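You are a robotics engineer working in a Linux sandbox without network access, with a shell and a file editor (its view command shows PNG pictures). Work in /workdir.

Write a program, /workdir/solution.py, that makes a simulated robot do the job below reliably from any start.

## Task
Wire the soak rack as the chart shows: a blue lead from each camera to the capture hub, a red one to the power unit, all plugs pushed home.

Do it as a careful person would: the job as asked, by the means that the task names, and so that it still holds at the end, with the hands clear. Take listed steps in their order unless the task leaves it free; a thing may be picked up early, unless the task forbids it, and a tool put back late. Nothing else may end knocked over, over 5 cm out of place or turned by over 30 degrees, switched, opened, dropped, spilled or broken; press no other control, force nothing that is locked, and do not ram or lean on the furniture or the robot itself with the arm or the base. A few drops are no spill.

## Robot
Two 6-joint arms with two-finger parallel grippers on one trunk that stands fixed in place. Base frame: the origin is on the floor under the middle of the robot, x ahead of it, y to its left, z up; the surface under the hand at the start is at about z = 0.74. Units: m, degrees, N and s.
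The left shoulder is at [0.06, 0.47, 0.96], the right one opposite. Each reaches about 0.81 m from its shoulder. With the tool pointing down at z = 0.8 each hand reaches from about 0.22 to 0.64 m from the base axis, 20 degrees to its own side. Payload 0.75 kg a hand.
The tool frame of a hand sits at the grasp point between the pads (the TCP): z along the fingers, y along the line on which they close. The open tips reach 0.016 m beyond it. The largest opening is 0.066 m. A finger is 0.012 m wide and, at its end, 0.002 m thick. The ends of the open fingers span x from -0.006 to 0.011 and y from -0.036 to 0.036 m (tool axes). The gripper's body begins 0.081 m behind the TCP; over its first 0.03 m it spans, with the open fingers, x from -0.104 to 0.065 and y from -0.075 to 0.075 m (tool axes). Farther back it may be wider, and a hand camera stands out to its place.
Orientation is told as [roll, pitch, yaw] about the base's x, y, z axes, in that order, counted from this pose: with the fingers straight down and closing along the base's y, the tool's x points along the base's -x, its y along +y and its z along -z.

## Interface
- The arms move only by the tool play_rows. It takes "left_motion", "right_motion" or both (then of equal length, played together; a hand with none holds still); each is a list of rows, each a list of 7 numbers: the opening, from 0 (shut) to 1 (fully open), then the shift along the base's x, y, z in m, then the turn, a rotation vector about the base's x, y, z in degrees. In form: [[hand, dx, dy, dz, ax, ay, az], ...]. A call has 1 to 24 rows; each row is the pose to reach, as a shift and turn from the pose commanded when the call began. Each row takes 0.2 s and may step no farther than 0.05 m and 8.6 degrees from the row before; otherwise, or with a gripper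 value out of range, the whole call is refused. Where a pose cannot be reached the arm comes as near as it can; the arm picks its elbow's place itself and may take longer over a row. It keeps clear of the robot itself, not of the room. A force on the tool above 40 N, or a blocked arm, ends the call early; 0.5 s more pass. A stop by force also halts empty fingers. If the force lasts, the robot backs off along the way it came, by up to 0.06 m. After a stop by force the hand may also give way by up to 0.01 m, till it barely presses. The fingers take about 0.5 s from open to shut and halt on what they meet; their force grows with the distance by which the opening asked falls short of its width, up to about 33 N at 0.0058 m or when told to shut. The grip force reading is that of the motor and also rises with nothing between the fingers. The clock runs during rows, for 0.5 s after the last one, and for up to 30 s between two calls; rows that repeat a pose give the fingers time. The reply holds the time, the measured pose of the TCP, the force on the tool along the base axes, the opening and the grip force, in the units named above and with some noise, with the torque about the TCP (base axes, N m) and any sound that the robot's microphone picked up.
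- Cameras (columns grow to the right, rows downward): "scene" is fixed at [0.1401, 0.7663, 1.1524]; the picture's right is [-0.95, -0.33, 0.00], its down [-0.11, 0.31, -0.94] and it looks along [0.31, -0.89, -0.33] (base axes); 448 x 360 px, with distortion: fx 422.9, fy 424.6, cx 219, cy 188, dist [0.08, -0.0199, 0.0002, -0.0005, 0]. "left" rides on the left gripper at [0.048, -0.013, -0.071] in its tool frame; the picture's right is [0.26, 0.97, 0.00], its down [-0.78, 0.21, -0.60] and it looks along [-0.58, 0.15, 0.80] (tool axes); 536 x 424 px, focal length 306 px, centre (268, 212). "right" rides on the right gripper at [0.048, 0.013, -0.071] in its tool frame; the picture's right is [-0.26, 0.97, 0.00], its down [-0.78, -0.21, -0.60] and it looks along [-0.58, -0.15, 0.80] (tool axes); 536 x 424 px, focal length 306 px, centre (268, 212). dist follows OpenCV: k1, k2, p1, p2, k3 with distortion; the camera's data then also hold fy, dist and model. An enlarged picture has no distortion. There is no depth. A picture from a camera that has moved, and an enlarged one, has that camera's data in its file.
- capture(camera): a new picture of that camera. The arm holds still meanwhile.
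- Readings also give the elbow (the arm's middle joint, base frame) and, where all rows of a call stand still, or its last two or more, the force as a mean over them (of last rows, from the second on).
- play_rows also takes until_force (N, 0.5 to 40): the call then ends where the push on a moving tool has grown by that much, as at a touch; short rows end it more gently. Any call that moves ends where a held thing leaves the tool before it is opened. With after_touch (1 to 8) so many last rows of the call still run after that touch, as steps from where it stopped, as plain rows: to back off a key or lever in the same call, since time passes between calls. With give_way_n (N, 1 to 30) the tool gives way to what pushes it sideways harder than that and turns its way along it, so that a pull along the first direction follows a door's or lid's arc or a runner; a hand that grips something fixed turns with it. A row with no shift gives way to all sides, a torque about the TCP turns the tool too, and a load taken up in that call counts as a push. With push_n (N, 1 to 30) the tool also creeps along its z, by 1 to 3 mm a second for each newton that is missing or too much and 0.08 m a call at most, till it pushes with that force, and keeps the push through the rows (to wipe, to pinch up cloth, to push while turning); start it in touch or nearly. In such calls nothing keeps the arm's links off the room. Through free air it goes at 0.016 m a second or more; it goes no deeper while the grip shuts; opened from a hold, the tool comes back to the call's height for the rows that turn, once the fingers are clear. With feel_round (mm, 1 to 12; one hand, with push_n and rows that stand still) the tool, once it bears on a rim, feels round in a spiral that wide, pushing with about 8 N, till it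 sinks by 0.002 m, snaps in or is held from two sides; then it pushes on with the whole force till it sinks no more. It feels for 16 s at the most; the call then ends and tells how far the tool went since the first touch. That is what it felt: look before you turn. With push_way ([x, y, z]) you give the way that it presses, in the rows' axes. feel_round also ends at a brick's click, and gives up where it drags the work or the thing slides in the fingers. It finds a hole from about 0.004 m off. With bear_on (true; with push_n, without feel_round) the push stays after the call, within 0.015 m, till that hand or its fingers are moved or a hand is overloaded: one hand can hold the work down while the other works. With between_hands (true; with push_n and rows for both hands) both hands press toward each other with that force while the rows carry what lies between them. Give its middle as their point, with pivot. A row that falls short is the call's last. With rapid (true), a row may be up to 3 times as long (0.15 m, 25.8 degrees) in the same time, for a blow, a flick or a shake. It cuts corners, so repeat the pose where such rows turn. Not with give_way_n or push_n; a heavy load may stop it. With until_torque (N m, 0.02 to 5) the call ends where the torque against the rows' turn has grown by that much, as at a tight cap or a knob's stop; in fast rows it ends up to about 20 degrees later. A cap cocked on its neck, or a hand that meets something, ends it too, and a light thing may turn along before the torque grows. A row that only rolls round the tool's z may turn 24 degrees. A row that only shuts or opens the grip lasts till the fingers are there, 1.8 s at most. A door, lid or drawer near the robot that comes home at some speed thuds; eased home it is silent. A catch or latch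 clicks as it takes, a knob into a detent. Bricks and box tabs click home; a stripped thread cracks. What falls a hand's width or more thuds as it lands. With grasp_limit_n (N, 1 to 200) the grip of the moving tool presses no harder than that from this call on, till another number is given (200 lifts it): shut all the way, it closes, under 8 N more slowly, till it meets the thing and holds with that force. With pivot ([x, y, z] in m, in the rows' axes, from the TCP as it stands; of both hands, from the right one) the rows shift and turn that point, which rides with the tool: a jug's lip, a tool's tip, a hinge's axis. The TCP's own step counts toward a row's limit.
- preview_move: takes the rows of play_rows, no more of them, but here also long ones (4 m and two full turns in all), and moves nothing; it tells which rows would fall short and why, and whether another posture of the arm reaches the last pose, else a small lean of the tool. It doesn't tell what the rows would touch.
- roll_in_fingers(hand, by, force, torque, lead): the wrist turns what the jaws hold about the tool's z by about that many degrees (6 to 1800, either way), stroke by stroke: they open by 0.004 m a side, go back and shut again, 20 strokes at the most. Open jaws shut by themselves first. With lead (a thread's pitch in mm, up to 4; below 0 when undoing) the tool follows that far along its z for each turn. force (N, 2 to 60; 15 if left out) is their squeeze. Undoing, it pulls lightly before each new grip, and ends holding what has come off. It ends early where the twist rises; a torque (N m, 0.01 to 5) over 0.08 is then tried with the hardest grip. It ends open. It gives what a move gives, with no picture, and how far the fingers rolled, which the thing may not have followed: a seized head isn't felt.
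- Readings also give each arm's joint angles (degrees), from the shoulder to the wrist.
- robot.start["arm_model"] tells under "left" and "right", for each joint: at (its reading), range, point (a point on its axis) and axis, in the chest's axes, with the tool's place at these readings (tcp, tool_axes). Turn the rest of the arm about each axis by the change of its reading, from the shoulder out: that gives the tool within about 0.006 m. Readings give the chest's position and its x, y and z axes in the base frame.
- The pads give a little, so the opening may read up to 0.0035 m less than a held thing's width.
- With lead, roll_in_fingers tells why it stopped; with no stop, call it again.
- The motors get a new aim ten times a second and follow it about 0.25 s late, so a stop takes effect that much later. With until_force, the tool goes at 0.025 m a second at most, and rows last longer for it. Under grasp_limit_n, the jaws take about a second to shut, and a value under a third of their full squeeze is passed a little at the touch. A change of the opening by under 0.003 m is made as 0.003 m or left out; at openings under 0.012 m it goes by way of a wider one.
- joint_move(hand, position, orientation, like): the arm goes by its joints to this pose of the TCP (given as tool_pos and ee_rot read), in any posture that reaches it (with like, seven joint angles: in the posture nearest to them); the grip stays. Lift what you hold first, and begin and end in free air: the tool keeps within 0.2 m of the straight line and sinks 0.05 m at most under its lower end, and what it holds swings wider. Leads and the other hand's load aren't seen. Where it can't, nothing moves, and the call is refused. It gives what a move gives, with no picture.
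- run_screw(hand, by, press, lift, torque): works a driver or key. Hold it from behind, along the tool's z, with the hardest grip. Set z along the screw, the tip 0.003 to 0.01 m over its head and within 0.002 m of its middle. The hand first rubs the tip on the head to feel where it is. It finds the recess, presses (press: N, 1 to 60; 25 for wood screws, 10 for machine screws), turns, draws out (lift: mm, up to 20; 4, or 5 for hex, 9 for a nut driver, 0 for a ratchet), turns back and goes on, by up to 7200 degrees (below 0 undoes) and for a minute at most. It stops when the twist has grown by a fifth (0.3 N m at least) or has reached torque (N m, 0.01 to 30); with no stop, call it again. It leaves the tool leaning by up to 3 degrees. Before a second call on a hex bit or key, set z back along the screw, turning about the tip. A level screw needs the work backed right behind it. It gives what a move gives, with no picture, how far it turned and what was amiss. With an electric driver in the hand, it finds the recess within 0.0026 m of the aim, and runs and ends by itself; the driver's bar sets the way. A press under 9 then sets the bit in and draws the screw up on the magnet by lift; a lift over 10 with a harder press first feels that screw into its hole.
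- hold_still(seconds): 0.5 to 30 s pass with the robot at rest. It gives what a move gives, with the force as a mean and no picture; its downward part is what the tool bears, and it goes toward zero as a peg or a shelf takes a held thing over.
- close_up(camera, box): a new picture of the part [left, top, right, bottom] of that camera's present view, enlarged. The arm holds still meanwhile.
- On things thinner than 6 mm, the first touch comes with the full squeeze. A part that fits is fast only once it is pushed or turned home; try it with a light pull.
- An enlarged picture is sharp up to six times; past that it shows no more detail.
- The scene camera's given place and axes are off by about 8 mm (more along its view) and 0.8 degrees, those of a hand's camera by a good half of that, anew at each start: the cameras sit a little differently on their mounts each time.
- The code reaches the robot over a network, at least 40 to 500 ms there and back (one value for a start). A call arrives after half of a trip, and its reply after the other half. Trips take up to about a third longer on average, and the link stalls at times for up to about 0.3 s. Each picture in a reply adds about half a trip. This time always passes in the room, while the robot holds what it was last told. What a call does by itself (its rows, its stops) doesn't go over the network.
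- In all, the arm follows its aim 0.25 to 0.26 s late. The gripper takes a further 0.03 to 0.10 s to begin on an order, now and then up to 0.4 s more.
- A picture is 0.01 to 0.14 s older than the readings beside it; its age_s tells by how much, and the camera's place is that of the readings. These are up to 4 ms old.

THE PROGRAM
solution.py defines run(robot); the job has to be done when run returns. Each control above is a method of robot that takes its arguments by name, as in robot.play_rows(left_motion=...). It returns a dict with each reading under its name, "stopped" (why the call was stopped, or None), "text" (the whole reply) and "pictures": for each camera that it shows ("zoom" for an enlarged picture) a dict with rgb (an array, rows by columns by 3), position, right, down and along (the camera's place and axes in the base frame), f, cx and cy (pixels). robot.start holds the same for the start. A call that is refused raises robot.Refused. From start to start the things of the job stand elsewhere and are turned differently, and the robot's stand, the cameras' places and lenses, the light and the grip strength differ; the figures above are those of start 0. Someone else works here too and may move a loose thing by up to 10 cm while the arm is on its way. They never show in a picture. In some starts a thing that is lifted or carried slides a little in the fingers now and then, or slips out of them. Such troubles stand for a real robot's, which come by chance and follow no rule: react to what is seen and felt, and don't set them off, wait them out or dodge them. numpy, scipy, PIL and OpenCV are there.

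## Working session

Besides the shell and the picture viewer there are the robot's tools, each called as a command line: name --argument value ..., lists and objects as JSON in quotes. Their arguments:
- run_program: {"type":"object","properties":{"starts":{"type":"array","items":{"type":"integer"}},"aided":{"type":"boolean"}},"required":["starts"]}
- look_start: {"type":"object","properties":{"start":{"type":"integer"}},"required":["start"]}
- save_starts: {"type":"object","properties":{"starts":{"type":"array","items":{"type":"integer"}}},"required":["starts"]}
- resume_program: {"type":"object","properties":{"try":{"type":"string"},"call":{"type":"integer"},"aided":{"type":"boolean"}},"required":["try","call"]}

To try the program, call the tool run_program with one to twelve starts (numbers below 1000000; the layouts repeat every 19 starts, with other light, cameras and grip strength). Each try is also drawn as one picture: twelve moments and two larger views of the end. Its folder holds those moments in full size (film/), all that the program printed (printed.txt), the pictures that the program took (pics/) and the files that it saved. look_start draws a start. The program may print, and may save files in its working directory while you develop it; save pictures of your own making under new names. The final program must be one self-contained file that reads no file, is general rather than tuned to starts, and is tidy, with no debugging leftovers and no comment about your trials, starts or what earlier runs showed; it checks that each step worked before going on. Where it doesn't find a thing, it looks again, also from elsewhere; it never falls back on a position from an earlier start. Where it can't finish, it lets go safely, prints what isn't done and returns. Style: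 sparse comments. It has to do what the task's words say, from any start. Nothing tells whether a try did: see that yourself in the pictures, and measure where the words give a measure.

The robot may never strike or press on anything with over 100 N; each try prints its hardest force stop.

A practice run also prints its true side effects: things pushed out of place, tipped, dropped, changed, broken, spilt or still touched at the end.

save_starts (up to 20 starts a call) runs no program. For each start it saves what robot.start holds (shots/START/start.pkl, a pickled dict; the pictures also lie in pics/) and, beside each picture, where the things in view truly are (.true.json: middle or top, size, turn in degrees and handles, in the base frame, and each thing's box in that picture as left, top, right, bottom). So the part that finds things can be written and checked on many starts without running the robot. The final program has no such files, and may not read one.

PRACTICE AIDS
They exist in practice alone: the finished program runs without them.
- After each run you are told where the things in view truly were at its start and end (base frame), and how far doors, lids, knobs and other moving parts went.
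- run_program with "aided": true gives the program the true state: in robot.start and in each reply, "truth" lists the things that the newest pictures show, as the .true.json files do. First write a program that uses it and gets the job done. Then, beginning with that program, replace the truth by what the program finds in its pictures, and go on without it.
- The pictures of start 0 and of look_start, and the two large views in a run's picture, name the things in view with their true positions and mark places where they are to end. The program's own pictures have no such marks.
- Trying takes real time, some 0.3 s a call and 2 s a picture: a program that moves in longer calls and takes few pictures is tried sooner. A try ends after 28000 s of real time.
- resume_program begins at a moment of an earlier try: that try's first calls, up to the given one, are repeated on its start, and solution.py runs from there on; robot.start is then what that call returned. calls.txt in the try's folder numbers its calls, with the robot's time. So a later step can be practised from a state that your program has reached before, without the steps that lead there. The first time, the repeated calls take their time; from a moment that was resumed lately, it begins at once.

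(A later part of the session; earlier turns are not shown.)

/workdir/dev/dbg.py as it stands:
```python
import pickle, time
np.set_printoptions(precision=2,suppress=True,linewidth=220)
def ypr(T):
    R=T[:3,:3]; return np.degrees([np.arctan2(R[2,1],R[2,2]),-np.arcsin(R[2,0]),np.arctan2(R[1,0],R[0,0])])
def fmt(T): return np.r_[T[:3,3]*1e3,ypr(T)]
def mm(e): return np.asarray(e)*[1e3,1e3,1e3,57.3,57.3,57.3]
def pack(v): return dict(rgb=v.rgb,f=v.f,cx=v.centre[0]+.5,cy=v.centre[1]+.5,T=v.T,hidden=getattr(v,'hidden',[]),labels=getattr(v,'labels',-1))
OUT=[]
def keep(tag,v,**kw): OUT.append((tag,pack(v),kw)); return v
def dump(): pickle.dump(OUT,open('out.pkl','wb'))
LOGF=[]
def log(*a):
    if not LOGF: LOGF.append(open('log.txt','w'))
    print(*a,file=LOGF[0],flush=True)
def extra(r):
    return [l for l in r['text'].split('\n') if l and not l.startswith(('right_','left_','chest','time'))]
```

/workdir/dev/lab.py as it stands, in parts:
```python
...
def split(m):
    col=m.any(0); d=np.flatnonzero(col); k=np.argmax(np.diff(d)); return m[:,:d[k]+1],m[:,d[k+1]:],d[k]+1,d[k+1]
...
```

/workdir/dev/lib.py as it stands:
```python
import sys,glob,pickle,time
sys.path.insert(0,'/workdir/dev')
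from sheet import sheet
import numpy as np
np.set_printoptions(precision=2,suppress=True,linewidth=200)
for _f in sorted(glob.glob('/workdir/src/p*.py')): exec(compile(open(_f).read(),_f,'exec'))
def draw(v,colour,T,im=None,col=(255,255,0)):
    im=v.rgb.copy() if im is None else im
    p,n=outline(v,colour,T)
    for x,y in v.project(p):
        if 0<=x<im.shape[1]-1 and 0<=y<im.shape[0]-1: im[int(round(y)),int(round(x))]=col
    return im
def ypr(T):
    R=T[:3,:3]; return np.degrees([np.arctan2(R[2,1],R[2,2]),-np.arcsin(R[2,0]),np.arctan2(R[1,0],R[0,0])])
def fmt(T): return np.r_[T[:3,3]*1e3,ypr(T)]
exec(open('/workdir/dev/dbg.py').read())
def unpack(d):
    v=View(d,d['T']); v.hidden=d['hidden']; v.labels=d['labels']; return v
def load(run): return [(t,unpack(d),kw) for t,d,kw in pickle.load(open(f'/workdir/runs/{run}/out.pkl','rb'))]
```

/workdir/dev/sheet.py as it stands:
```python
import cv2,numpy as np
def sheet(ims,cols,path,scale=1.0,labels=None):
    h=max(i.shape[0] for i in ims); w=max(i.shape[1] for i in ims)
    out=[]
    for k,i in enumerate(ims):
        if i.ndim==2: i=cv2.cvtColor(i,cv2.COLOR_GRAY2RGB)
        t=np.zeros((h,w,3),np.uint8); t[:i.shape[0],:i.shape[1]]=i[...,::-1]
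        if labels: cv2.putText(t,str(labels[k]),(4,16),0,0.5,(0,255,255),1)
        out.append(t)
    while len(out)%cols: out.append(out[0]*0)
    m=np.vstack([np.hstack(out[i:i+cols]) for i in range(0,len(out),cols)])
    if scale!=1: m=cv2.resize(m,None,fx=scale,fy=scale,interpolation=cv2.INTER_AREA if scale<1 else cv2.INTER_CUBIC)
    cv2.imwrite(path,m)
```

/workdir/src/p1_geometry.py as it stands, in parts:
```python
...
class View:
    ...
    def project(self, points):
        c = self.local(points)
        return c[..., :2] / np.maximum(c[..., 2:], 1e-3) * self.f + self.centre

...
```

```bash
cd /workdir; cat src/p7_job.py
```

```text
# The job

CALIBRATION_POSES = (((-0.13, 0.12, 0.13), -15, -35, 0), ((-0.10, 0.15, 0.10), -20, 0, 20),
                     ((-0.11, 0.20, 0.12), -10, -10, -25), ((-0.10, 0.22, 0.10), -5, 35, 0))
SURVEY_PLACES = ((-0.07, 0.30), (-0.19, 0.30), (-0.19, 0.08), (-0.07, 0.08))
CARRY_Z = 0.065
OFFSETS = ((0, 0), (0, 0), (0, 1.2), (0, -1.2), (1.2, 0), (-1.2, 0))


class Job:
    def __init__(self, robot):
        self.arms = [Arm(robot, side) for side in ("left", "right")]
        self.busy = None
        self.plugs = []
        self.carried = None

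    def park(self, arm):
        arm.grip = 1.0
        place = apply(arm.model.base(), [0.32, 0.42 * arm.sign, 0.98])
        arm.go(shifted(arm.T, z=max(0, 0.11 - arm.T[2, 3])), tool(place))

    def call_on(self, arm):
        if self.busy not in (None, arm):
            self.park(self.busy)
        self.busy = arm

    # Looking

    def calibrate(self, arm):
        self.call_on(arm)
        for x, y in ((0.38, 0.15), (0.32, 0.22), (0.42, 0.08), (0.30, 0.10)):
            arm.go(tool([x, y * arm.sign, 0.93]))
            picture = arm.robot.capture(camera=arm.side)["pictures"][arm.side]
            if arm.model.find_bench(picture, arm.q):
                break
        else:
            raise Failed("the rack was not found")
        arm.look()
        for place, pitch, yaw, roll in CALIBRATION_POSES:
            goal = tool(np.multiply(place, [1, arm.sign, 1]), pitch, yaw * arm.sign, roll * arm.sign)
            if arm.ease(goal) > 2:
                arm.go(goal)
                arm.look()
        if len(arm.model.sightings) < 3:
            raise Failed("the labels on the rack were not made out")

    def read_wiring(self):
        """The hub's and the power unit's port for each camera."""
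        columns = {}
        for (pitch, y), arm in itertools.product(((-32, 0.10), (-40, 0.16)), self.arms[::-1]):
            for yaw in (15, 3, 27):
                goal = tool([-0.13, y * arm.sign, 0.22], pitch, -yaw * arm.sign)
                if arm.ease(goal) > 2:
                    self.call_on(arm)
                    arm.go(goal)
                    for column, reading in read_chart(arm.look()).items():
                        columns[column] = max(reading, columns.get(column, reading))
                if len(columns) == 3 and min(columns.values())[0] > 0.86:
                    log('chart', columns)  #D
                    return {colour: dict(zip(columns["camera"][1], map(int, columns[colour][1])))
                            for colour in SIZES}
        raise Failed("the chart could not be read")

    def overlook(self, arm, point, distance, yaw=0):
        """A picture of a point from as steeply above as the arm can manage."""
        for turn, pitch in itertools.product((np.clip(yaw, -40, 40), -25 * arm.sign), range(6, -45, -6)):
            goal = tool(point, pitch, turn) @ pose(None, [0, 0, -distance])
            if arm.ease(goal) > 5:
                self.call_on(arm)
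                arm.grip = 1.0
                arm.go(shifted(arm.T, z=max(0, min(0.09, goal[2, 3]) - arm.T[2, 3])), goal)
                return arm.look()
        return None

    def survey(self, aside=0.0):
        views = []
        for arm in sorted(self.arms, key=lambda arm: arm is not self.busy):
            for x, y in SURVEY_PLACES:
                views.append(self.overlook(arm, [x + aside / 2, (y + aside) * arm.sign, 0], 0.19))
                if views[-1]: keep('survey', views[-1])  #D
        return [view for view in views if view]

    def finds(self, views, colour):
        hulls = [plug.hull() for plug in self.plugs if plug.seated]
        return distinct([find for view in views for find in find_plugs(view, colour, hulls)])

    def find_leads(self):
        views = []
        for aside in (0.0, 0.04, -0.04):
            views += self.survey(aside)
            found = {colour: self.finds(views, colour) for colour in SIZES}
            log('found', {c: np.array([f[1] for f in found[c]]) for c in found})  #D
            if all(len(finds) >= 8 and finds[7][1] > 0.7 for finds in found.values()):
                break
        if min(map(len, found.values())) < 8:
            raise Failed("not all the plugs were found")
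        return {colour: pair_up([Plug(colour, T) for T, _ in finds[:8]])
                for colour, finds in found.items()}

    def track(self, views):
        """Updates the loose plugs from the views; returns those that were found."""
        found = []
        for colour in SIZES:
            loose = [plug for plug in self.plugs if plug.colour == colour and not plug.seated]
            finds = self.finds(views, colour)
            costs = np.full((len(loose), len(finds) + len(loose)), 9.0)
            for i, plug in enumerate(loose):
                for j, (T, share) in enumerate(finds):
                    way = norm(middle(T) - middle(plug.T)) + 0.0003 * abs(wrap(heading(T) - heading(plug.T)))
                    costs[i, j] = np.sqrt(way + 0.002) + 0.6 * (1 - share)
                in_view = any(sample(np.pad(unhidden(view), 1), view.project(plug.hull())[None] + 1).min() > 0.5
                              for view in views)
                costs[i, len(finds) + i] = 0.6 if in_view else 0.36
            for i, j in zip(*linear_sum_assignment(costs)):
                if j < len(finds):
                    if norm(loose[i].T[:3, 3] - finds[j][0][:3, 3]) > 0.006: log('  moved', loose[i].name, fmt(loose[i].T), fmt(finds[j][0]), round(finds[j][1], 2))  #D
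                    loose[i].T = finds[j][0]
                    found.append(loose[i])
        return found

    def inspect(self, arm, plug):
        """Finds a loose plug afresh; returns a close view of it."""
        for aside in (0.0, 0.04, None):
            for looker in sorted(self.arms, key=lambda other: other is not arm):
                view = self.overlook(looker, middle(plug.T), 0.10, heading(plug.T))
                if view:
                    break
            if view: keep('over', view)  #D
            if view and (plug in self.track([view]) or plug.T[2, 3] > 0.02):
                close = looker.zoom(middle(plug.T), 2.5)
                T, share = fit_plug(close, plug.colour, plug.T, [0.004, 0.004, 0.003, 0.15, 0.15, 0.1])
                keep('close', close, colour=plug.colour, T=T); log('  close', fmt(T), round(share, 2))  #D
                if share > 0.5:
                    plug.T = T
                    return close
            if aside is not None:
                self.track(self.survey(aside))
        raise Failed("it was not found")

    def is_home(self, arm, plug):
        """Looks whether a plug sits right home in its socket."""
        view = arm.zoom(middle(plug.socket), 2.5)
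        fits = [fit_plug(view, plug.colour, shifted(plug.socket, x=x),
                         [0.004, 0.001, 0.0003, 0.03, 0.01, 0.05]) for x in (0, -0.005)]
        T, share = max(fits, key=lambda fit: fit[1])
        keep('home', view, colour=plug.colour, T=T); log('  home', fmt(inverse(plug.socket) @ T), round(share, 2))  #D
        if share > 0.3:
            plug.T = T
        return share > 0.3 and T[0, 3] > -0.0015

    # Handling

    def check_grip(self, arm, plug):
        if abs(arm.reading("opening") + 0.0013 - SIZES[plug.colour][0]) > 0.0015:
            raise Failed(f"the fingers closed to {1000 * arm.reading('opening'):.0f} mm")

    def pick(self, arm, plug, pitch, turn, close):
        """Takes a plug and draws it back from under any cable; returns its pose in the hand."""
        along, opening, room = choose_grip(close, plug)
        log('  grip', along, opening, round(room * 1e3, 1))  #D
        self.call_on(arm)
        grasp = grasp_pose(plug.T, pitch, along, turn)
        arm.grip = opening / FULL_OPENING
        arm.go(shifted(grasp, z=0.08), shifted(grasp, z=0.028))
        arm.look()
        view = arm.zoom(middle(plug.T))
        T, share = fit_plug(view, plug.colour, plug.T, [0.002, 0.002, 0.001, 0.1, 0.05, 0.05])
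        keep('hover', view, colour=plug.colour, T=T); log('  hover', fmt(inverse(plug.T) @ T), round(share, 2))  #D
        if share < 0.4:
            raise Failed("it is no longer where it was")
        plug.T = T
        grasp = grasp_pose(T, pitch, along, turn)
        arm.go(shifted(grasp, z=0.014), pace=0.008)
        arm.settle(shifted(grasp, z=0.014), 0.0015, 2)
        arm.go(grasp, pace=0.005)
        arm.settle(grasp, 0.001, 2)
        log('  at', mm(twist(grasp, arm.T)))  #D
        held = inverse(arm.T) @ upright(T)
        held = pose(grasp[:3, :3].T @ upright(T)[:3, :3], held[:3, 3] * [1, 0, 1])
        self.carried = plug, held
        arm.set_opening(0)
        arm.slacken()
        self.check_grip(arm, plug)
        back = -T[:3, 0] * [1, 1, 0] * (0.03 if room < 0.02 or T[0, 3] > -0.06 else 0)
        arm.go(moved(grasp, back + [0, 0, 0.004]), moved(grasp, back + [0, 0, 0.035]), pace=0.012)
        return held

    def measure(self, arm, plug, held):
        """Holds a plug up against the mat and finds how it sits in the fingers."""
        self.check_grip(arm, plug)
        level = best_seat(arm, plug, held)[1] @ held
        place = [-0.075, plug.socket[1, 3], CARRY_Z]
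        goals = [pose(level[:3, :3] @ euler(0, tilt, 0), place) @ inverse(held) for tilt in (20, 10, 0)]
        goal = next((goal for goal in goals if arm.ease(goal) > 4), goals[-1])
        arm.go(shifted(arm.T, z=max(0, CARRY_Z - (arm.T @ held)[2, 3])), goal, pace=0.02)
        self.check_grip(arm, plug)
        hand = arm.look().tool
        view = arm.zoom(middle(hand @ held))
        best = held, 0
        for x, z, pitch in itertools.product((0, -0.005, 0.005), (0, -0.004), (0, 15, -15)):
            guess = hand @ held @ pose(None, [GRIP_AT + x, 0, z]) @ pose(euler(0, pitch, 0)) @ pose(None, [-GRIP_AT, 0, 0])
            T, share = fit_plug(view, plug.colour, guess, [0.002, 0.001, 0.002, 0.02, 0.1, 0.012], 0.003)
            if share > best[1] + 0.03:
                best = inverse(hand) @ T, share
            if best[1] > 0.85:
                break
        keep('held', view, colour=plug.colour, T=hand @ best[0]); log('  held', fmt(inverse(held) @ best[0]), round(best[1], 2))  #D
        if best[1] < 0.45:
            raise Failed("it could not be made out in the fingers")
        self.carried = plug, best[0]
        return best[0]

    def insert(self, arm, plug, held):
        for dy, dz in OFFSETS:
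            held = self.measure(arm, plug, held)
            ease, seat = best_seat(arm, plug, held)
            if ease < 1 or apply(seat, FINGERTIP)[0] > -0.008:
                raise Failed("it sits badly in the fingers")
            mouth = shifted(seat, -METAL, dy / 1000, dz / 1000)
            arm.go(shifted(mouth, x=-0.026, z=0.03), shifted(mouth, x=-0.020), pace=0.012)
            arm.lean([1, 0, 0])
            arm.go(shifted(mouth, x=-0.014), pace=0.004, steady=True)
            self.check_grip(arm, plug)
            hand = arm.look().tool
            view = arm.zoom(middle(hand @ held))
            T, share = fit_plug(view, plug.colour, hand @ held, [0.002, 0.001, 0.002, 0.02, 0.03, 0.012], 0.003)
            rear = [-BODY, 0, 0]
            slid = norm(view.project(apply(T, rear)) - view.project(apply(hand @ held, rear))) / view.f
            keep('near', view, colour=plug.colour, T=T); log('  near', round(ease), arm.view.labels, round(slid * 100, 2), round(share, 2))  #D
            if slid < 0.007 and self.push_home(arm, held, mouth):
                return
            arm.go(shifted(arm.T, x=-0.025), pace=0.008)
        raise Failed("it did not go into its socket")

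    def push_home(self, arm, held, mouth):
        def tip():
            return apply(arm.T @ held, [METAL, 0, 0]) - apply(mouth @ held, [METAL, 0, 0])

        for depth in (-0.010, -0.006, -0.003, 0.0):
            arm.go(shifted(mouth, x=depth), pace=0.003, steady=True)
            log('    step', tip() * 1e3)  #D
        arm.snapped = False
        for force in (4, 7, 10, 13, 15, 17, 19, 21, 23, 25):
            goal = moved(mouth, tip() + [0.0025, 0, 0])
            arm.press(goal, force, apply(goal @ held, [METAL, 0, 0]))
            log('    push', force, tip() * 1e3, mm(twist(goal, arm.T))[3:], arm.reading('ft_force'), arm.snapped)  #D
            if (arm.snapped or force >= 10 and tip()[0] < 0.003 or tip()[0] > METAL + 0.004
                    or norm(arm.reading("ft_force")) > 35):
                break
        depth = tip()[0]
        arm.slacken()
        return depth > METAL - (0.003 if arm.snapped else 0.0005)

    def let_go(self, arm, plug):
        arm.set_opening(max(arm.reading("opening"), SIZES[plug.colour][0]) + 0.008)
        self.carried = None
        start = arm.T
        arm.go(start @ pose(None, [0, 0, -0.025]), pace=0.008)
        arm.grip = 0.7
        arm.go(start @ pose(None, [0, 0, -0.06]), pace=0.015)

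    def put_down(self, arm, plug, held, T):
        goal = shifted(T @ inverse(held), z=0.001)
        goal = shifted(goal, z=max(0, 0.005 - apply(goal, FINGERTIP)[2]))
        above = max(0.02, CARRY_Z - T[2, 3])
        arm.go(shifted(arm.T, z=max(0, goal[2, 3] + above - arm.T[2, 3])), shifted(goal, z=above),
               shifted(goal, z=0.015), pace=0.02)
        arm.go(goal, pace=0.005)
        arm.settle(goal, 0.0015, 2)
        plug.T = T
        self.let_go(arm, plug)

    def advance(self, plug):
        """Plugs a plug in, or else lays it where it can be taken better."""
        nearest = min(self.arms, key=lambda arm: arm.model.stretch(tool(middle(plug.T))))
        arm = (plan_direct(self.arms, plug, plug.T) or [nearest])[0]
        close = self.inspect(arm, plug)
        plan = plan_direct(self.arms, plug, plug.T)
        log('  plan', plan and (plan[0].side, plan[1]))  #D
        if plan:
            arm, pitch = plan
            self.insert(arm, plug, self.pick(arm, plug, pitch, 0, close))
            self.let_go(arm, plug)
            plug.T = plug.socket
            arm.look()
            plug.seated = self.is_home(arm, plug)
            if not plug.seated:
                raise Failed("it is not right home")
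        else:
            views = self.survey()
            self.track(views)
            arm, pitch, turn, T = plan_relay(self.arms, plug, clutter_map(views, plug))
            log('  relay', arm.side, pitch, turn, fmt(T))  #D
            held = self.pick(arm, plug, pitch, turn, self.inspect(arm, plug))
            self.put_down(arm, plug, held, T)

    def recover(self):
        """Lays down whatever is held and lifts the hand clear."""
        arm = self.busy
        for _ in range(3):
            try:
                if self.carried:
                    plug, held = self.carried
                    T = arm.T @ held
                    if T[2, 3] > 0.012 and arm.reading("opening") > 0.004:
                        x, y, _ = middle(T)
                        arm.go(shifted(arm.T, x=min(0, -0.07 - x)), pace=0.01)
                        self.put_down(arm, plug, held, lying(plug.colour, min(x, -0.07), y, heading(T)))
                    else:
                        plug.T = lying(plug.colour, *middle(T)[:2], heading(T))
                        self.let_go(arm, plug)
                arm.go(shifted(arm.T, x=-0.005, z=max(0, 0.09 - arm.T[2, 3])), pace=0.015)
                return
            except Failed as trouble:
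                print("While letting go:", trouble)
        self.carried = None
        arm.set_opening(0.03)

    def wire(self, plug):
        for _ in range(8):
            if plug.seated:
                return
            log('==', plug.name, fmt(plug.T), 't', self.busy.reply['time'], 'pic', len(OUT))  #D
            try:
                self.advance(plug)
            except Failed as trouble:
                print(f"Trying the {plug.name} again: {trouble}")
                log('  FAILED', trouble)  #D
                self.recover()

    def review(self):
        """Looks at every plug that has been pushed home."""
        for plug in sorted(self.plugs, key=lambda plug: plug.socket[1, 3] * self.busy.sign, reverse=True):
            point = middle(plug.socket)
            arm = min(self.arms, key=lambda arm: arm.model.stretch(tool(point)))
            if plug.seated and self.overlook(arm, point, 0.08):
                plug.seated = self.is_home(arm, plug)

    def do(self):
        for arm in self.arms:
            self.park(arm)
        for arm in self.arms:
            self.calibrate(arm)
        wiring = self.read_wiring()
        leads = self.find_leads()
        for colour in SIZES:
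            assign(self.arms, leads[colour], colour, wiring[colour])
        self.plugs = work_order(leads["blue"] + leads["red"])
        for p in self.plugs: log(p.name, fmt(p.T), round(p.socket[1, 3], 3))  #D
        for _ in range(3):
            for plug in self.plugs:
                self.wire(plug)
            self.review()
            if all(plug.seated for plug in self.plugs):
                break


def run(robot):
    job = Job(robot)
    try:
        job.do()
    except (Failed, robot.Refused) as trouble:
        print("Stopping:", trouble)
        job.recover()
    finally: dump()  #D
    for v in job.survey(): pass  #D
    dump()  #D
    for arm in job.arms:
        job.park(arm)
    left = [plug.name for plug in job.plugs if not plug.seated] if job.plugs else ["all the wiring"]
    print("Not done: " + ", ".join(left) if left else "All the plugs are home.")
```

```bash
cd /workdir; head -150 runs/012_start0/log.txt | cut -c1-200
```

```text
chart {'blue': (np.float32(0.95770955), ('3', '1', '2', '4')), 'red': (np.float32(0.9657196), ('1', '3', '4', '2')), 'camera': (np.float32(0.89213943), ('A', 'B', 'C', 'D'))}
found {'blue': array([1.  , 1.  , 1.  , 1.  , 1.  , 1.  , 1.  , 1.  , 0.72, 0.52]), 'red': array([1.  , 1.  , 1.  , 1.  , 1.  , 1.  , 0.91])}
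found {'blue': array([1.  , 1.  , 1.  , 1.  , 1.  , 1.  , 1.  , 1.  , 0.74, 0.52]), 'red': array([1., 1., 1., 1., 1., 1., 1., 1.])}
blue plug for hub port 4 [-53.94  79.02   5.28   0.01  -0.52   3.97] 0.189
blue plug for camera D [-51.22  31.45   4.68   1.42   0.66   4.33] -0.088
red plug for power unit port 2 [ -91.75 -248.88    5.95   -0.02    0.2    30.27] -0.223
red plug for camera D [-114.76 -206.96    5.66    0.07    0.6    29.36] -0.122
red plug for power unit port 3 [-116.52 -170.26    5.88   -0.02    0.1    -3.11] -0.257
red plug for camera B [-113.68 -122.42    5.75   -0.17    0.23   -2.9 ] 0.018
red plug for camera A [-92.74 -21.44   6.06   0.06  -0.05  -2.52] 0.088
red plug for power unit port 1 [-94.7  -69.2    5.83   0.02   0.34  -2.5 ] -0.189
blue plug for hub port 2 [-98.7  258.89   5.3   -0.16  -0.18 -10.05] 0.257
blue plug for camera C [-106.45  211.31    4.79   -0.21    0.57  -10.39] -0.018
blue plug for camera B [-109.17  115.76    4.98   -0.47    0.12   -5.28] 0.052
blue plug for hub port 1 [-104.48  163.48    4.94   -0.      0.26   -5.38] 0.291
blue plug for hub port 3 [-127.92  354.84    5.15   -0.32   -0.09    4.96] 0.223
blue plug for camera A [-125.22  306.58    5.32   -2.25   -0.3     3.55] 0.122
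red plug for power unit port 4 [ -89.11 -375.81    5.89   -0.06   -0.02    0.59] -0.291
red plug for camera C [ -91.4  -326.95    5.8    -0.07    0.01    4.08] -0.052
== blue plug for hub port 4 [-53.94  79.02   5.28   0.01  -0.52   3.97] t 151.8 pic 16
  close [-54.35  79.04   4.61   0.55  -0.33   3.8 ] 1.0
  plan ('left', -30)
  grip -0.014000000000000002 0.030100000000000002 22.1
  hover [ 0.25 -0.28  0.44 -0.99 -0.2  -0.28] 1.0
  at [ 0.12 -0.37 -0.26  0.04  0.17 -0.32]
  held [-0.47  0.68  2.3  -0.17 -5.42 -0.31] 0.47
  near 14 5 0.02 0.48
    step [-11.1    0.08  -0.28]
    step [-6.18 -0.07  0.47]
    step [-4.55 -0.14 -0.56]
    step [-0.08 -0.03 -0.13]
    push 4 [ 1.96  0.69 -0.66] [ 0.29 -0.1  -0.23] [-19.2, 11.0, 6.4] False
    push 7 [ 2.08 -1.51 -2.69] [ 0.27 -0.4   0.17] [-25.4, 12.4, 6.2] False
    push 10 [ 2.13 -1.8  -3.05] [ 0.54 -0.52 -0.4 ] [-25.7, 9.9, 8.5] False
  held [-0.49 -0.31 -1.   -0.02  3.28  0.  ] 0.45
  FAILED it could not be made out in the fingers
== blue plug for hub port 4 [-75.66 189.02   5.     0.    -0.    -0.25] t 239.0 pic 22
  close [-76.88 190.38   4.91   0.43  -0.3    2.2 ] 0.99
  plan ('left', -22)
  grip -0.014000000000000002 0.030100000000000002 9.2
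  hover [ 0.36 -0.23  0.13 -0.74  0.55 -0.15] 0.88
  at [-0.09  0.09 -0.65 -0.07  0.06  0.27]
  held [-0.64  0.43  0.38 -0.01 -0.87  0.22] 0.51
  near 14 5 0.05 0.48
    step [-10.41   0.24  -0.43]
    step [-6.22  0.69 -0.74]
    step [-2.41 -2.07  0.99]
    step [-0.88  0.77  0.24]
    push 4 [1.5  2.91 0.04] [ 0.24 -0.36 -0.6 ] [-17.0, 11.7, 4.8] False
    push 7 [ 1.67  2.76 -0.11] [ 0.32 -0.47 -0.76] [-16.1, 5.6, 6.1] False
    push 10 [ 1.73  2.43 -0.46] [ 0.5  -0.59 -0.79] [-26.3, 12.2, 8.2] False
  held [ 0.16  0.16  1.85 -0.17 -5.52 -0.29] 0.53
  near 14 5 0.05 0.5
    step [-10.83  -0.16  -1.25]
    step [-6.24  0.29  1.06]
    step [-2.76  0.43  0.64]
    step [-0.73  0.15 -0.13]
    push 4 [ 1.54  0.61 -0.46] [ 0.1  -0.1   0.05] [-19.5, 11.1, 5.5] False
    push 7 [ 1.76 -0.98 -2.68] [ 0.17 -0.41  0.19] [-25.9, 13.8, 5.8] False
    push 10 [ 1.92 -2.39 -4.53] [ 0.26 -0.52 -0.09] [-29.7, 13.4, 7.9] False
  held [-0.26 -0.15 -1.18 -0.01  3.78  0.  ] 0.53
  near 14 5 0.04 0.5
    step [-9.9   0.34 -1.18]
    step [-5.44 -0.39 -0.16]
    step [-3.57  0.46 -0.41]
    step [-1.28 -0.19  0.1 ]
    push 4 [ 2.34 -0.19  0.55] [ 0.11  0.06 -0.07] [-10.2, 5.9, 2.8] False
    push 7 [ 5.4  -0.87  0.29] [ 0.39 -0.07 -0.27] [-12.5, 3.6, 4.4] False
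    push 10 [10.07 -0.72  0.62] [ 0.41  0.23 -0.17] [-19.3, 7.3, 2.0] True
  home [ 0.94  0.15  0.05 -0.45  0.05 -0.05] 0.43
== blue plug for camera D [-51.1   30.76   5.07  -2.17  -0.65   3.44] t 349.4 pic 32
  close [-51.28  27.68   5.31  -0.82   0.51 -25.01] 1.0
  plan None
  moved blue plug for camera C [-107.02  211.37    5.21    0.38   -0.22  -10.53] [-122.    211.11    5.14    0.18   -0.25  -16.14] 1.0
  relay left -20 0 [-45.95  60.     5.     0.    -0.     0.  ]
  close [-50.78  27.76   4.79   0.73  -0.44 -24.95] 1.0
  grip -0.014000000000000002 0.030100000000000002 22.0
  hover [ 0.3  -0.1   0.22 -0.83  0.03 -0.24] 1.0
  at [0.09 0.45 0.06 0.07 0.16 0.05]
== blue plug for camera D [-45.95  60.     5.     0.    -0.     0.  ] t 439.9 pic 45
  close [-45.26  59.37   6.02  -0.03   0.12  -8.86] 1.0
  plan None
  relay left -30 0 [-45.95  36.     5.     0.    -0.     0.  ]
  close [-44.78  59.37   4.91   0.58  -0.95  -8.85] 1.0
  grip -0.014000000000000002 0.030100000000000002 22.6
  hover [ 0.46 -0.29  0.18 -0.95  0.09 -0.21] 1.0
  at [ 1.    0.88 -0.33  0.07  0.23 -0.08]
== blue plug for camera D [-45.95  36.     5.     0.    -0.     0.  ] t 529.0 pic 58
  close [-46.18  30.3    5.39  -0.36   0.38 -21.26] 1.0
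  plan ('right', -22)
  grip -0.014000000000000002 0.030100000000000002 22.1
  hover [ 0.68  0.04 -0.21 -1.18 -1.04 -0.24] 0.81
  at [ 0.33  0.76 -0.97 -0.26  0.04  0.04]
  held [ 0.41 -0.08  0.24 -0.04 -0.35 -0.27] 0.51
  near 14 4 0.11 0.51
    step [-9.83  0.17  0.73]
    step [-6.43  0.04 -0.34]
    step [-3.33 -0.45  0.71]
    step [-1.   -0.96 -0.57]
    push 4 [ 2.72 -2.59 -0.33] [-0.11 -0.02  0.31] [-10.1, -4.7, 4.6] False
    push 7 [ 2.9  -2.06 -1.19] [-0.45 -0.35  0.36] [-24.9, -11.1, 7.7] False
    push 10 [ 3.03 -1.05 -2.18] [-0.9  -0.41  0.98] [-26.6, -11.1, 9.7] False
    push 13 [ 3.18 -0.4  -2.94] [-0.99 -0.33  1.05] [-29.2, -9.2, 11.0] False
  FAILED the right arm stopped in row 3 (right hand): the force on the tool passed its limit at 40 N (the readings are from after the stop); the commanded pose is now the measured one
== blue plug for camera D [-55.95 -87.93   5.     0.    -0.    -1.44] t 607.8 pic 63
  moved blue plug for camera D [-55.95 -87.93   5.     0.    -0.    -1.44] [-67.98 -97.34   6.18   0.15   0.64 -43.72] 0.92
  close [-68.45 -97.03   8.04   0.35  -0.06 -43.72] 0.98
  plan ('right', -22)
  grip -0.014000000000000002 0.030100000000000002 13.5
  hover [ 1.89 -0.65 -3.99 -5.69  9.54 -0.53] 0.79
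  at [ 0.51  0.24  0.16 -0.19 -0.14 -0.08]
  held [ -0.6   -0.92  -0.14  -0.04 -11.     0.25] 0.1
  FAILED it could not be made out in the fingers
== blue plug for camera D [-72.28 -86.44   5.     0.    -0.     0.36] t 656.6 pic 67
  moved blue plug for camera D [-72.28 -86.44   5.     0.    -0.     0.36] [-79.38 -93.14   5.67   3.45   0.36 -21.58] 1.0
  moved red plug for camera D [-116.01 -207.99    6.01    0.08   -0.94   29.57] [-109.26 -204.24    5.71   -0.17    0.77   28.79] 0.61
  moved red plug for power unit port 1 [-94.99 -69.21   6.13  -0.04   0.21  -2.23] [-98.81 -57.35   5.48  -0.34   0.68   2.85] 1.0
  close [-79.77 -93.21   5.43   0.66   3.16 -21.92] 0.99
  plan ('right', -22)
  grip -0.014000000000000002 0.030100000000000002 10.6
  hover [ 0.72  0.14 -0.72 -0.14  3.78 -0.22] 0.82
  at [ 0.52  0.15  0.4   0.12 -0.08 -0.21]
  held [  0.86  -0.15   0.49  -0.05 -13.79   0.03] 0.14
  FAILED it could not be made out in the fingers
== blue plug for camera D [-73.45 -85.59   5.     0.    -0.     0.12] t 705.2 pic 71
  moved blue plug for camera D [-73.45 -85.59   5.     0.    -0.     0.12] [-77.49 -94.88   5.75   3.94  -0.15 -23.13] 1.0
  moved red plug for camera D [-109.26 -204.24    5.71   -0.17    0.77   28.79] [-116.62 -208.2     5.72   -0.23    1.46   28.18] 0.8
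  close [-77.79 -94.96   5.42   1.38   2.4  -23.45] 0.99
  plan ('right', -22)
  grip -0.014000000000000002 0.030100000000000002 12.4
  hover [ 0.9  -0.15 -1.02 -1.33  4.24 -0.38] 0.81
  at [-0.14 -0.59 -0.26  0.27  0.23  0.  ]
  held [ 0.4  -0.62  2.96  0.11 -8.71  0.1 ] 0.36
  FAILED it could not be made out in the fingers
== blue plug for camera D [-73.97 -86.26   5.     0.    -0.     0.08] t 749.6 pic 75
  moved blue plug for camera D [-73.97 -86.26   5.     0.    -0.     0.08] [-78.25 -93.12   5.8    3.95   0.11 -23.45] 1.0
  close [-78.6  -93.19   5.61   2.25   2.31 -23.66] 0.99
  plan ('right', -22)
  grip -0.014000000000000002 0.030100000000000002 10.1
  hover [ 1.01 -0.16 -1.16 -2.58  4.09 -0.49] 0.83
  at [ 0.25  0.08 -0.73  0.45  0.17 -0.38]
  held [ 4.3  -1.14  0.62  0.37 -9.96 -0.04] 0.34
  FAILED it could not be made out in the fingers
== blue plug for camera D [-73.89 -86.77   5.     0.    -0.     0.04] t 792.9 pic 79
  close [-75.93 -92.19   6.78  -0.87   0.23 -21.12] 0.98
  plan ('right', -22)
  grip -0.014000000000000002 0.030100000000000002 11.5
  hover [ 1.05  0.13 -2.28  0.53  6.82 -0.1 ] 0.82
  at [-0.49  0.47 -0.26 -0.13  0.13  0.31]
  held [ 0.22 -0.28  2.97  0.17 -9.41 -0.12] 0.43
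```

```bash
cd /workdir; grep -n "^==\|FAILED" runs/012_start14/log.txt | cut -c1-170 | head -90; ls runs/012_start0/pics | wc -l; free -g; df -h /workdir | tail -1
```

```text
19:== red plug for power unit port 1 [-45.56 -76.08   5.87   0.     0.26 -18.34] t 99.1 pic 8
26:  FAILED it could not be made out in the fingers
27:== red plug for power unit port 1 [ -77.61 -188.8     6.      0.     -0.     -0.02] t 146.8 pic 12
43:== red plug for camera A [-30.41 -30.61   5.47  -0.14  -0.07 -18.77] t 190.3 pic 18
67:  FAILED the right arm stopped in row 4 (right hand): the force on the tool passed its limit at 40 N (the readings are from after the stop); the commanded pose is now 
68:== red plug for camera A [-55.95  87.62   6.     0.    -0.    -0.7 ] t 272.7 pic 25
74:  FAILED the fingers closed to 0 mm
75:== red plug for camera A [-59.73  98.38   6.     0.    -0.    31.06] t 298.4 pic 28
83:  FAILED it could not be made out in the fingers
84:== red plug for camera A [-73.46  89.75   6.     0.    -0.     4.33] t 337.1 pic 32
91:  FAILED it could not be made out in the fingers
92:== red plug for camera A [-73.42  89.31   6.     0.    -0.     3.89] t 377.5 pic 36
101:  FAILED it could not be made out in the fingers
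102:== red plug for camera A [-73.73  88.82   6.     0.    -0.     3.87] t 416.9 pic 40
127:== red plug for power unit port 2 [ -94.2  -273.77    6.28   -0.04    0.23  -26.41] t 488.1 pic 48
134:  FAILED it could not be made out in the fingers
135:== red plug for power unit port 2 [ -75.03 -220.59    6.      0.     -0.      0.07] t 532.3 pic 52
143:  FAILED it could not be made out in the fingers
144:== red plug for power unit port 2 [ -73.32 -222.22    6.      0.     -0.     -0.1 ] t 572.8 pic 56
153:  FAILED it could not be made out in the fingers
154:== red plug for power unit port 2 [ -73.05 -222.36    6.      0.     -0.     -0.26] t 611.8 pic 60
162:  FAILED it could not be made out in the fingers
163:== red plug for power unit port 2 [ -72.98 -222.61    6.      0.     -0.     -0.16] t 646.0 pic 64
170:  FAILED it could not be made out in the fingers
171:== red plug for power unit port 2 [ -72.61 -221.81    6.      0.     -0.     -0.01] t 683.0 pic 68
178:  FAILED it could not be made out in the fingers
179:== red plug for power unit port 2 [ -73.14 -222.92    6.      0.     -0.     -0.04] t 718.2 pic 72
186:  FAILED it could not be made out in the fingers
187:== red plug for power unit port 2 [ -72.29 -222.82    6.      0.     -0.     -0.29] t 755.1 pic 76
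194:  FAILED it could not be made out in the fingers
195:== red plug for camera D [ -84.25 -247.7     6.02    0.06    0.5   -23.47] t 791.0 pic 80
212:== red plug for camera B [-144.7   -54.44    5.88    0.07    0.36    2.71] t 835.1 pic 86
245:  FAILED the right arm stopped in row 4 (right hand): the force on the tool passed its limit at 40 N (the readings are from after the stop); the commanded pose is now
246:== red plug for camera B [-55.95  17.1    6.     0.    -0.    -0.53] t 934.3 pic 95
253:  FAILED it could not be made out in the fingers
254:== red plug for camera B [-74.16  18.4    6.     0.    -0.     0.14] t 966.9 pic 99
262:  FAILED it could not be made out in the fingers
263:== red plug for camera B [-74.06  19.11   6.     0.    -0.    -0.03] t 1004.7 pic 103
288:== red plug for power unit port 3 [-139.15  -96.65    5.99    0.05    0.21    7.34] t 1070.2 pic 111
296:  FAILED it could not be made out in the fingers
297:== red plug for power unit port 3 [ -75.69 -254.01    6.      0.     -0.      0.18] t 1113.3 pic 115
315:== blue plug for hub port 2 [-91.37 178.68   5.2   -0.09  -0.39  -6.2 ] t 1160.7 pic 121
322:  FAILED it could not be made out in the fingers
323:== blue plug for hub port 2 [-76.74 256.41   5.     0.    -0.    -0.52] t 1205.1 pic 125
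339:== blue plug for camera C [-101.66  131.3     5.35    0.17   -0.63   -3.1 ] t 1250.4 pic 131
348:== blue plug for camera C [-90.95  84.     5.     0.    -0.     0.  ] t 1324.8 pic 144
355:  FAILED it could not be made out in the fingers
356:== blue plug for camera C [-75.73 -19.69   5.     0.    -0.    -0.13] t 1371.8 pic 148
364:  FAILED it could not be made out in the fingers
365:== blue plug for camera C [-74.69 -16.98   5.     0.    -0.    -0.24] t 1415.5 pic 152
373:  FAILED it could not be made out in the fingers
374:== blue plug for camera C [-74.15 -17.61   5.     0.    -0.     0.06] t 1456.1 pic 156
382:  FAILED it could not be made out in the fingers
383:== blue plug for camera C [-75.57 -16.41   5.     0.    -0.    -0.05] t 1498.6 pic 160
391:  FAILED it could not be made out in the fingers
392:== blue plug for camera C [-74.4  -17.17   5.     0.    -0.    -0.25] t 1536.9 pic 164
400:  FAILED it could not be made out in the fingers
401:== blue plug for camera C [-74.95 -16.43   5.     0.    -0.     0.05] t 1578.2 pic 168
409:  FAILED it could not be made out in the fingers
410:== blue plug for hub port 3 [-132.31  282.55    5.34    1.92    0.14   24.29] t 1619.4 pic 172
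418:  FAILED it could not be made out in the fingers
419:== blue plug for hub port 3 [-74.62 221.74   5.     0.    -0.    -0.29] t 1661.4 pic 176
427:  FAILED it could not be made out in the fingers
428:== blue plug for hub port 3 [-74.53 222.19   5.     0.    -0.    -0.2 ] t 1699.0 pic 180
436:  FAILED it could not be made out in the fingers
437:== blue plug for hub port 3 [-74.59 222.03   5.     0.    -0.     0.02] t 1737.5 pic 184
444:  FAILED it could not be made out in the fingers
445:== blue plug for hub port 3 [-75.25 221.93   5.     0.    -0.    -0.29] t 1772.7 pic 188
461:== blue plug for camera A [-109.41  262.47    5.22    1.38    0.39   42.2 ] t 1815.4 pic 194
469:  FAILED it could not be made out in the fingers
470:== blue plug for camera A [-74.21 121.08   5.     0.    -0.    -0.07] t 1858.9 pic 198
478:  FAILED the fingers closed to 0 mm
479:== blue plug for camera A [-88.41 135.19   5.     0.    -0.     0.5 ] t 1886.0 pic 201
486:  FAILED the fingers closed to 17 mm
487:== blue plug for camera A [-88.47 147.06   5.     0.    -0.     5.8 ] t 1912.7 pic 204
494:  FAILED the fingers closed to 17 mm
495:== blue plug for camera A [-91.19 151.71   5.     0.    -0.     6.18] t 1939.1 pic 207
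502:  FAILED the fingers closed to 17 mm
503:== blue plug for camera A [-93.86 157.47   5.     0.    -0.     8.9 ] t 1964.4 pic 210
510:  FAILED the fingers closed to 17 mm
511:== blue plug for camera A [-99.41 164.05   5.     0.    -0.    10.31] t 1989.1 pic 213
518:  FAILED the fingers closed to 17 mm
519:== blue plug for camera A [-101.75  172.34    5.      0.     -0.     12.16] t 2012.3 pic 216
526:  FAILED the fingers closed to 17 mm
527:== blue plug for hub port 4 [-83.94 127.22   5.27  -0.48  -0.4   11.41] t 2036.9 pic 219
534:  FAILED it could not be made out in the fingers
535:== blue plug for hub port 4 [-74.63 187.49   5.     0.    -0.     0.03] t 2073.1 pic 223
551:  FAILED the left arm stopped in row 3 (left hand): the force on the tool passed its limit at 40 N (the readings are from after the stop); the commanded pose is now t
552:== blue plug for hub port 4 [-55.95 188.45   5.     0.    -0.    -0.13] t 2131.2 pic 228
559:  FAILED it could not be made out in the fingers
4284
               total        used        free      shared  buff/cache   available
Mem:               3           0           3           0           0           3
Swap:              0           0           0
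/dev/vda        252G  5.5G   76G   7% /
```

```bash
cd /workdir; cat > dev/split.py <<'E'
import pickle,sys,os
for run in sys.argv[1:]:
    p=f'/workdir/runs/{run}/out.pkl'
    O=pickle.load(open(p,'rb')); d=f'/workdir/runs/{run}/items'; os.makedirs(d,exist_ok=True)
    for i,o in enumerate(O): pickle.dump(o,open(f'{d}/{i:04d}_{o[0].split()[0]}.pkl','wb'))
    print(run,len(O)); del O; os.remove(p)
E
python3 dev/split.py 012_start0; python3 dev/split.py 012_start14
cat >> dev/lib.py <<'E'
class Items:
    def __init__(s,run):
        s.files=sorted(glob.glob(f'/workdir/runs/{run}/items/*.pkl') or glob.glob(f'/workdir/runs/{run}/item_*.pkl'))
        s.tags=[f.rsplit('_',1)[1][:-4] for f in s.files]
    def __len__(s): return len(s.files)
    def __getitem__(s,i):
        t,d,kw=pickle.load(open(s.files[i],'rb'))
        if isinstance(d['rgb'],bytes): d['rgb']=cv2.imdecode(np.frombuffer(d['rgb'],np.uint8),1)
        return t,unpack(d),kw
    def where(s,*tag): return [i for i,t in enumerate(s.tags) if t in tag]
E
cat > dev/show.py <<'E'
from lib import *
O=Items(sys.argv[1]); cols=int(sys.argv[2]); sc=float(sys.argv[3]); W=O.where; sel=eval(sys.argv[4]) if len(sys.argv)>4 else range(len(O))
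ims=[];lab=[]
for i in sel:
    t,v,kw=O[i]; im=(255*(v.rgb/255.)**0.75).astype(np.uint8)
    if kw.get('T') is not None: draw(v,kw['colour'],kw['T'],im)
    if len(sys.argv)>5:
        for h in v.hidden: cv2.polylines(im,[cv2.convexHull(v.project(h).astype(np.int32))],True,(255,0,255),1)
    ims.append(im[::-1,::-1]); lab.append(f'{i} {t}')
sheet(ims,cols,'/workdir/v/a.png',sc,lab)
E
python3 dev/show.py 012_start0 4 0.9 "W('held')[:12]" h
```

```text
012_start0 1705
012_start14 1538
```

View /workdir/v/a.png

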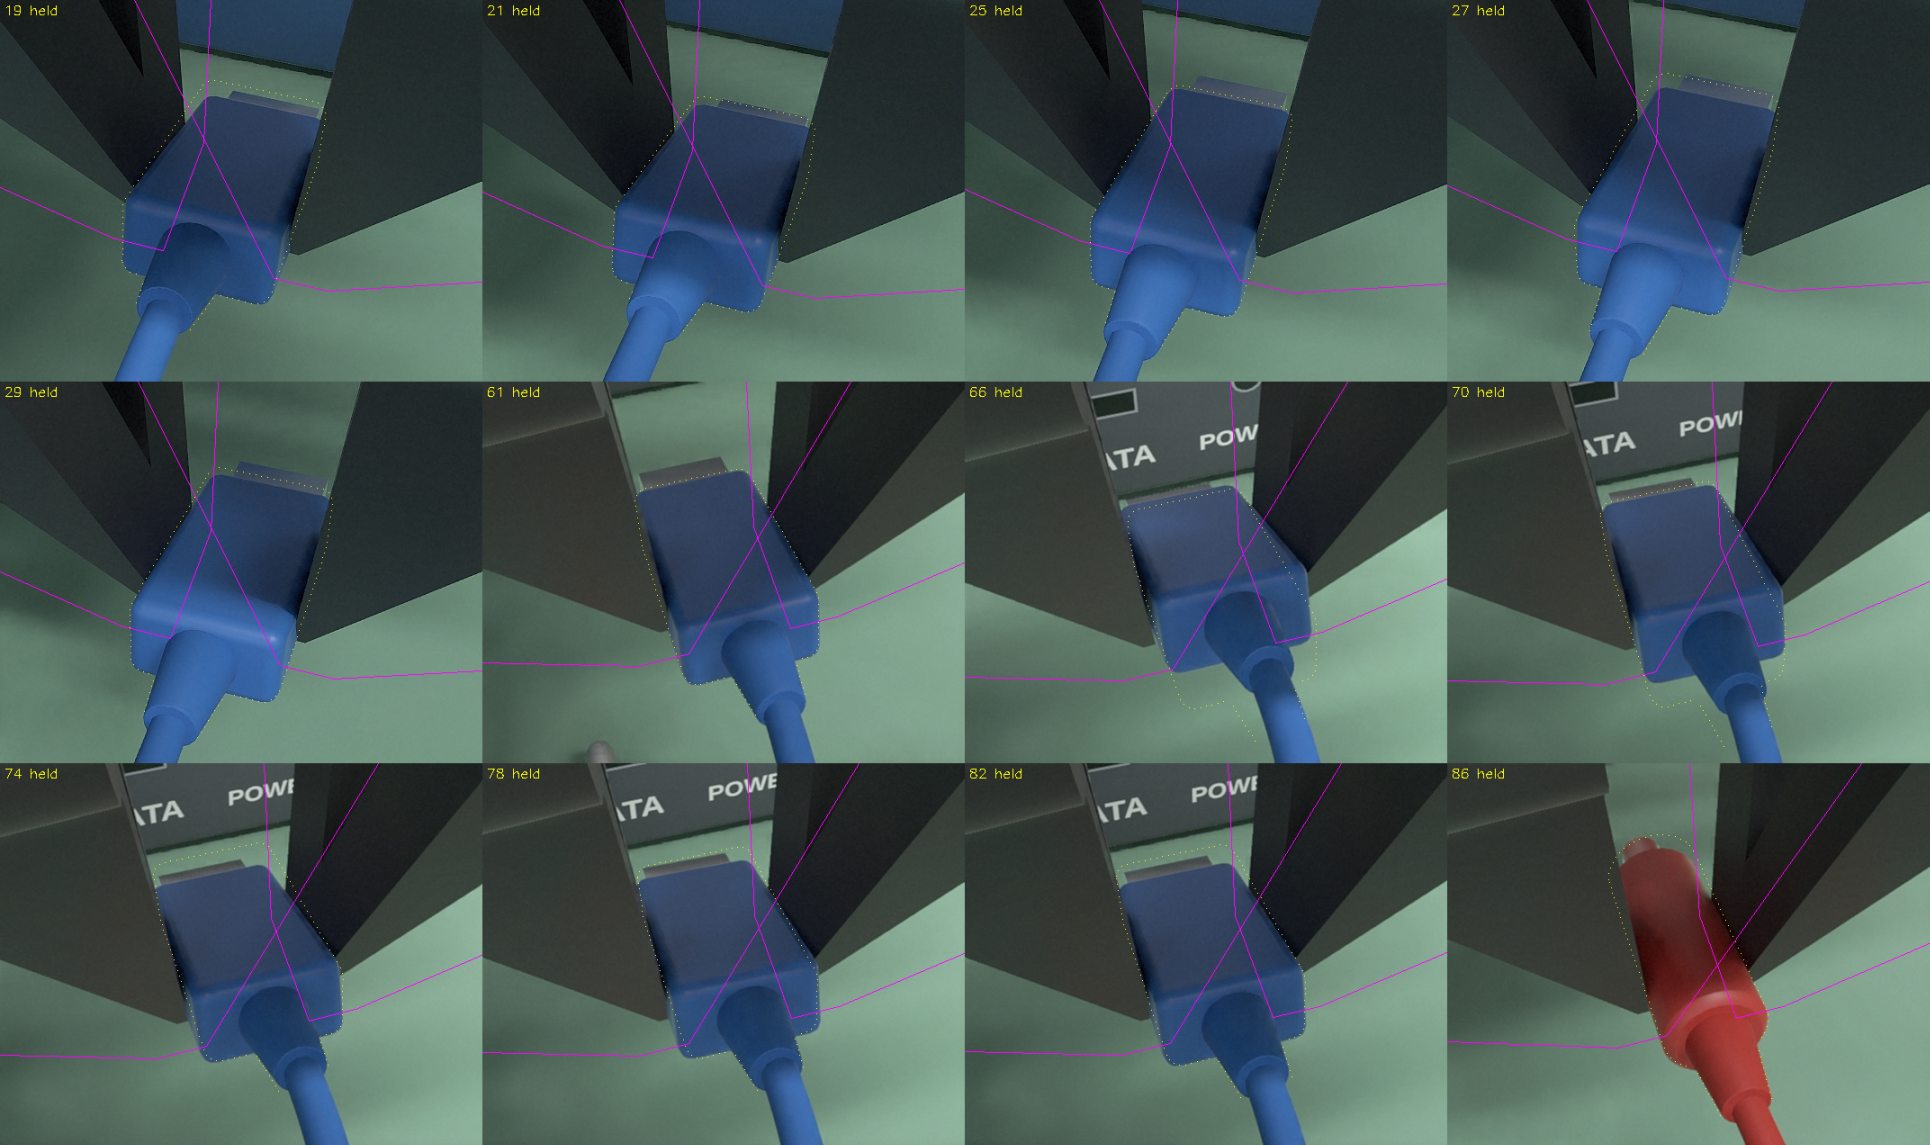

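```bash
cd /workdir; sed -n 1,3p runs/012_start0/calls.txt; sed -n 60,130p runs/012_start0/calls.txt | tr '\n' ';' | cut -c1-2500; ls runs/012_start0/pics | head -70 | tr '\n' ' '
```

```text
1 3.6 s play_rows
2 7.3 s play_rows
3 11.1 s play_rows
60 143.8 s play_rows;61 144.3 s capture;62 148.0 s play_rows;63 148.4 s capture;64 151.8 s play_rows;65 152.3 s capture;66 163.1 s play_rows;67 168.8 s play_rows;68 169.2 s capture;69 170.1 s close_up;70 173.8 s play_rows;71 174.2 s capture;72 175.0 s close_up;73 177.1 s play_rows;74 179.4 s play_rows;75 181.0 s play_rows;76 182.8 s play_rows;77 184.6 s play_rows;78 187.5 s play_rows;79 190.9 s play_rows;80 191.4 s capture;81 192.2 s close_up;82 195.4 s play_rows;83 197.2 s play_rows;84 197.6 s capture;85 198.4 s close_up;86 200.9 s play_rows;87 202.7 s play_rows;88 204.5 s play_rows;89 206.3 s play_rows;90 208.1 s play_rows;91 210.0 s play_rows;92 211.7 s play_rows;93 214.1 s play_rows;94 216.6 s play_rows;95 219.9 s play_rows;96 220.4 s capture;97 221.2 s close_up;98 223.1 s play_rows;99 226.4 s play_rows;100 229.0 s play_rows;101 230.6 s play_rows;102 232.3 s play_rows;103 234.9 s play_rows;104 237.2 s play_rows;105 239.0 s play_rows;106 242.4 s play_rows;107 242.8 s capture;108 243.7 s close_up;109 247.6 s play_rows;110 248.2 s capture;111 249.0 s close_up;112 251.1 s play_rows;113 253.4 s play_rows;114 255.2 s play_rows;115 256.8 s play_rows;116 259.7 s play_rows;117 262.9 s play_rows;118 263.4 s capture;119 264.2 s close_up;120 267.7 s play_rows;121 269.5 s play_rows;122 270.0 s capture;123 270.8 s close_up;124 272.7 s play_rows;125 274.5 s play_rows;126 276.6 s play_rows;127 278.3 s play_rows;128 280.1 s play_rows;129 281.8 s play_rows;130 283.6 s play_rows;
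000_left.json 000_left.png 000_right.json 000_right.png 000_scene.json 000_scene.png 005_left.json 005_left.png 006_left.json 006_left.png 009_left.json 009_left.png 012_left.json 012_left.png 015_left.json 015_left.png 018_left.json 018_left.png 022_right.json 022_right.png 023_right.json 023_right.png 026_right.json 026_right.png 029_right.json 029_right.png 032_right.json 032_right.png 035_right.json 035_right.png 038_right.json 038_right.png 040_right.json 040_right.png 043_right.json 043_right.png 045_right.json 045_right.png 048_right.json 048_right.png 051_right.json 051_right.png 053_right.json 053_right.png 057_left.json 057_left.png 060_left.json 060_left.png 062_left.json 062_left.png 065_left.json 065_left.png 067_left.json 067_left.png 070_left.json 070_left.png 072_left.json 072_left.png 075_left.json 075_left.png 079_right.json 079_right.png 081_right.json 081_right.png 084_right.json 084_right.png 086_right.json 086_right.png 090_left.json 090_left.png 
```

```bash
cd /workdir; python3 dev/show.py 012_start0 3 1.2 "[16,17,18,20,31,62]" h
```

```text
(no output)
```

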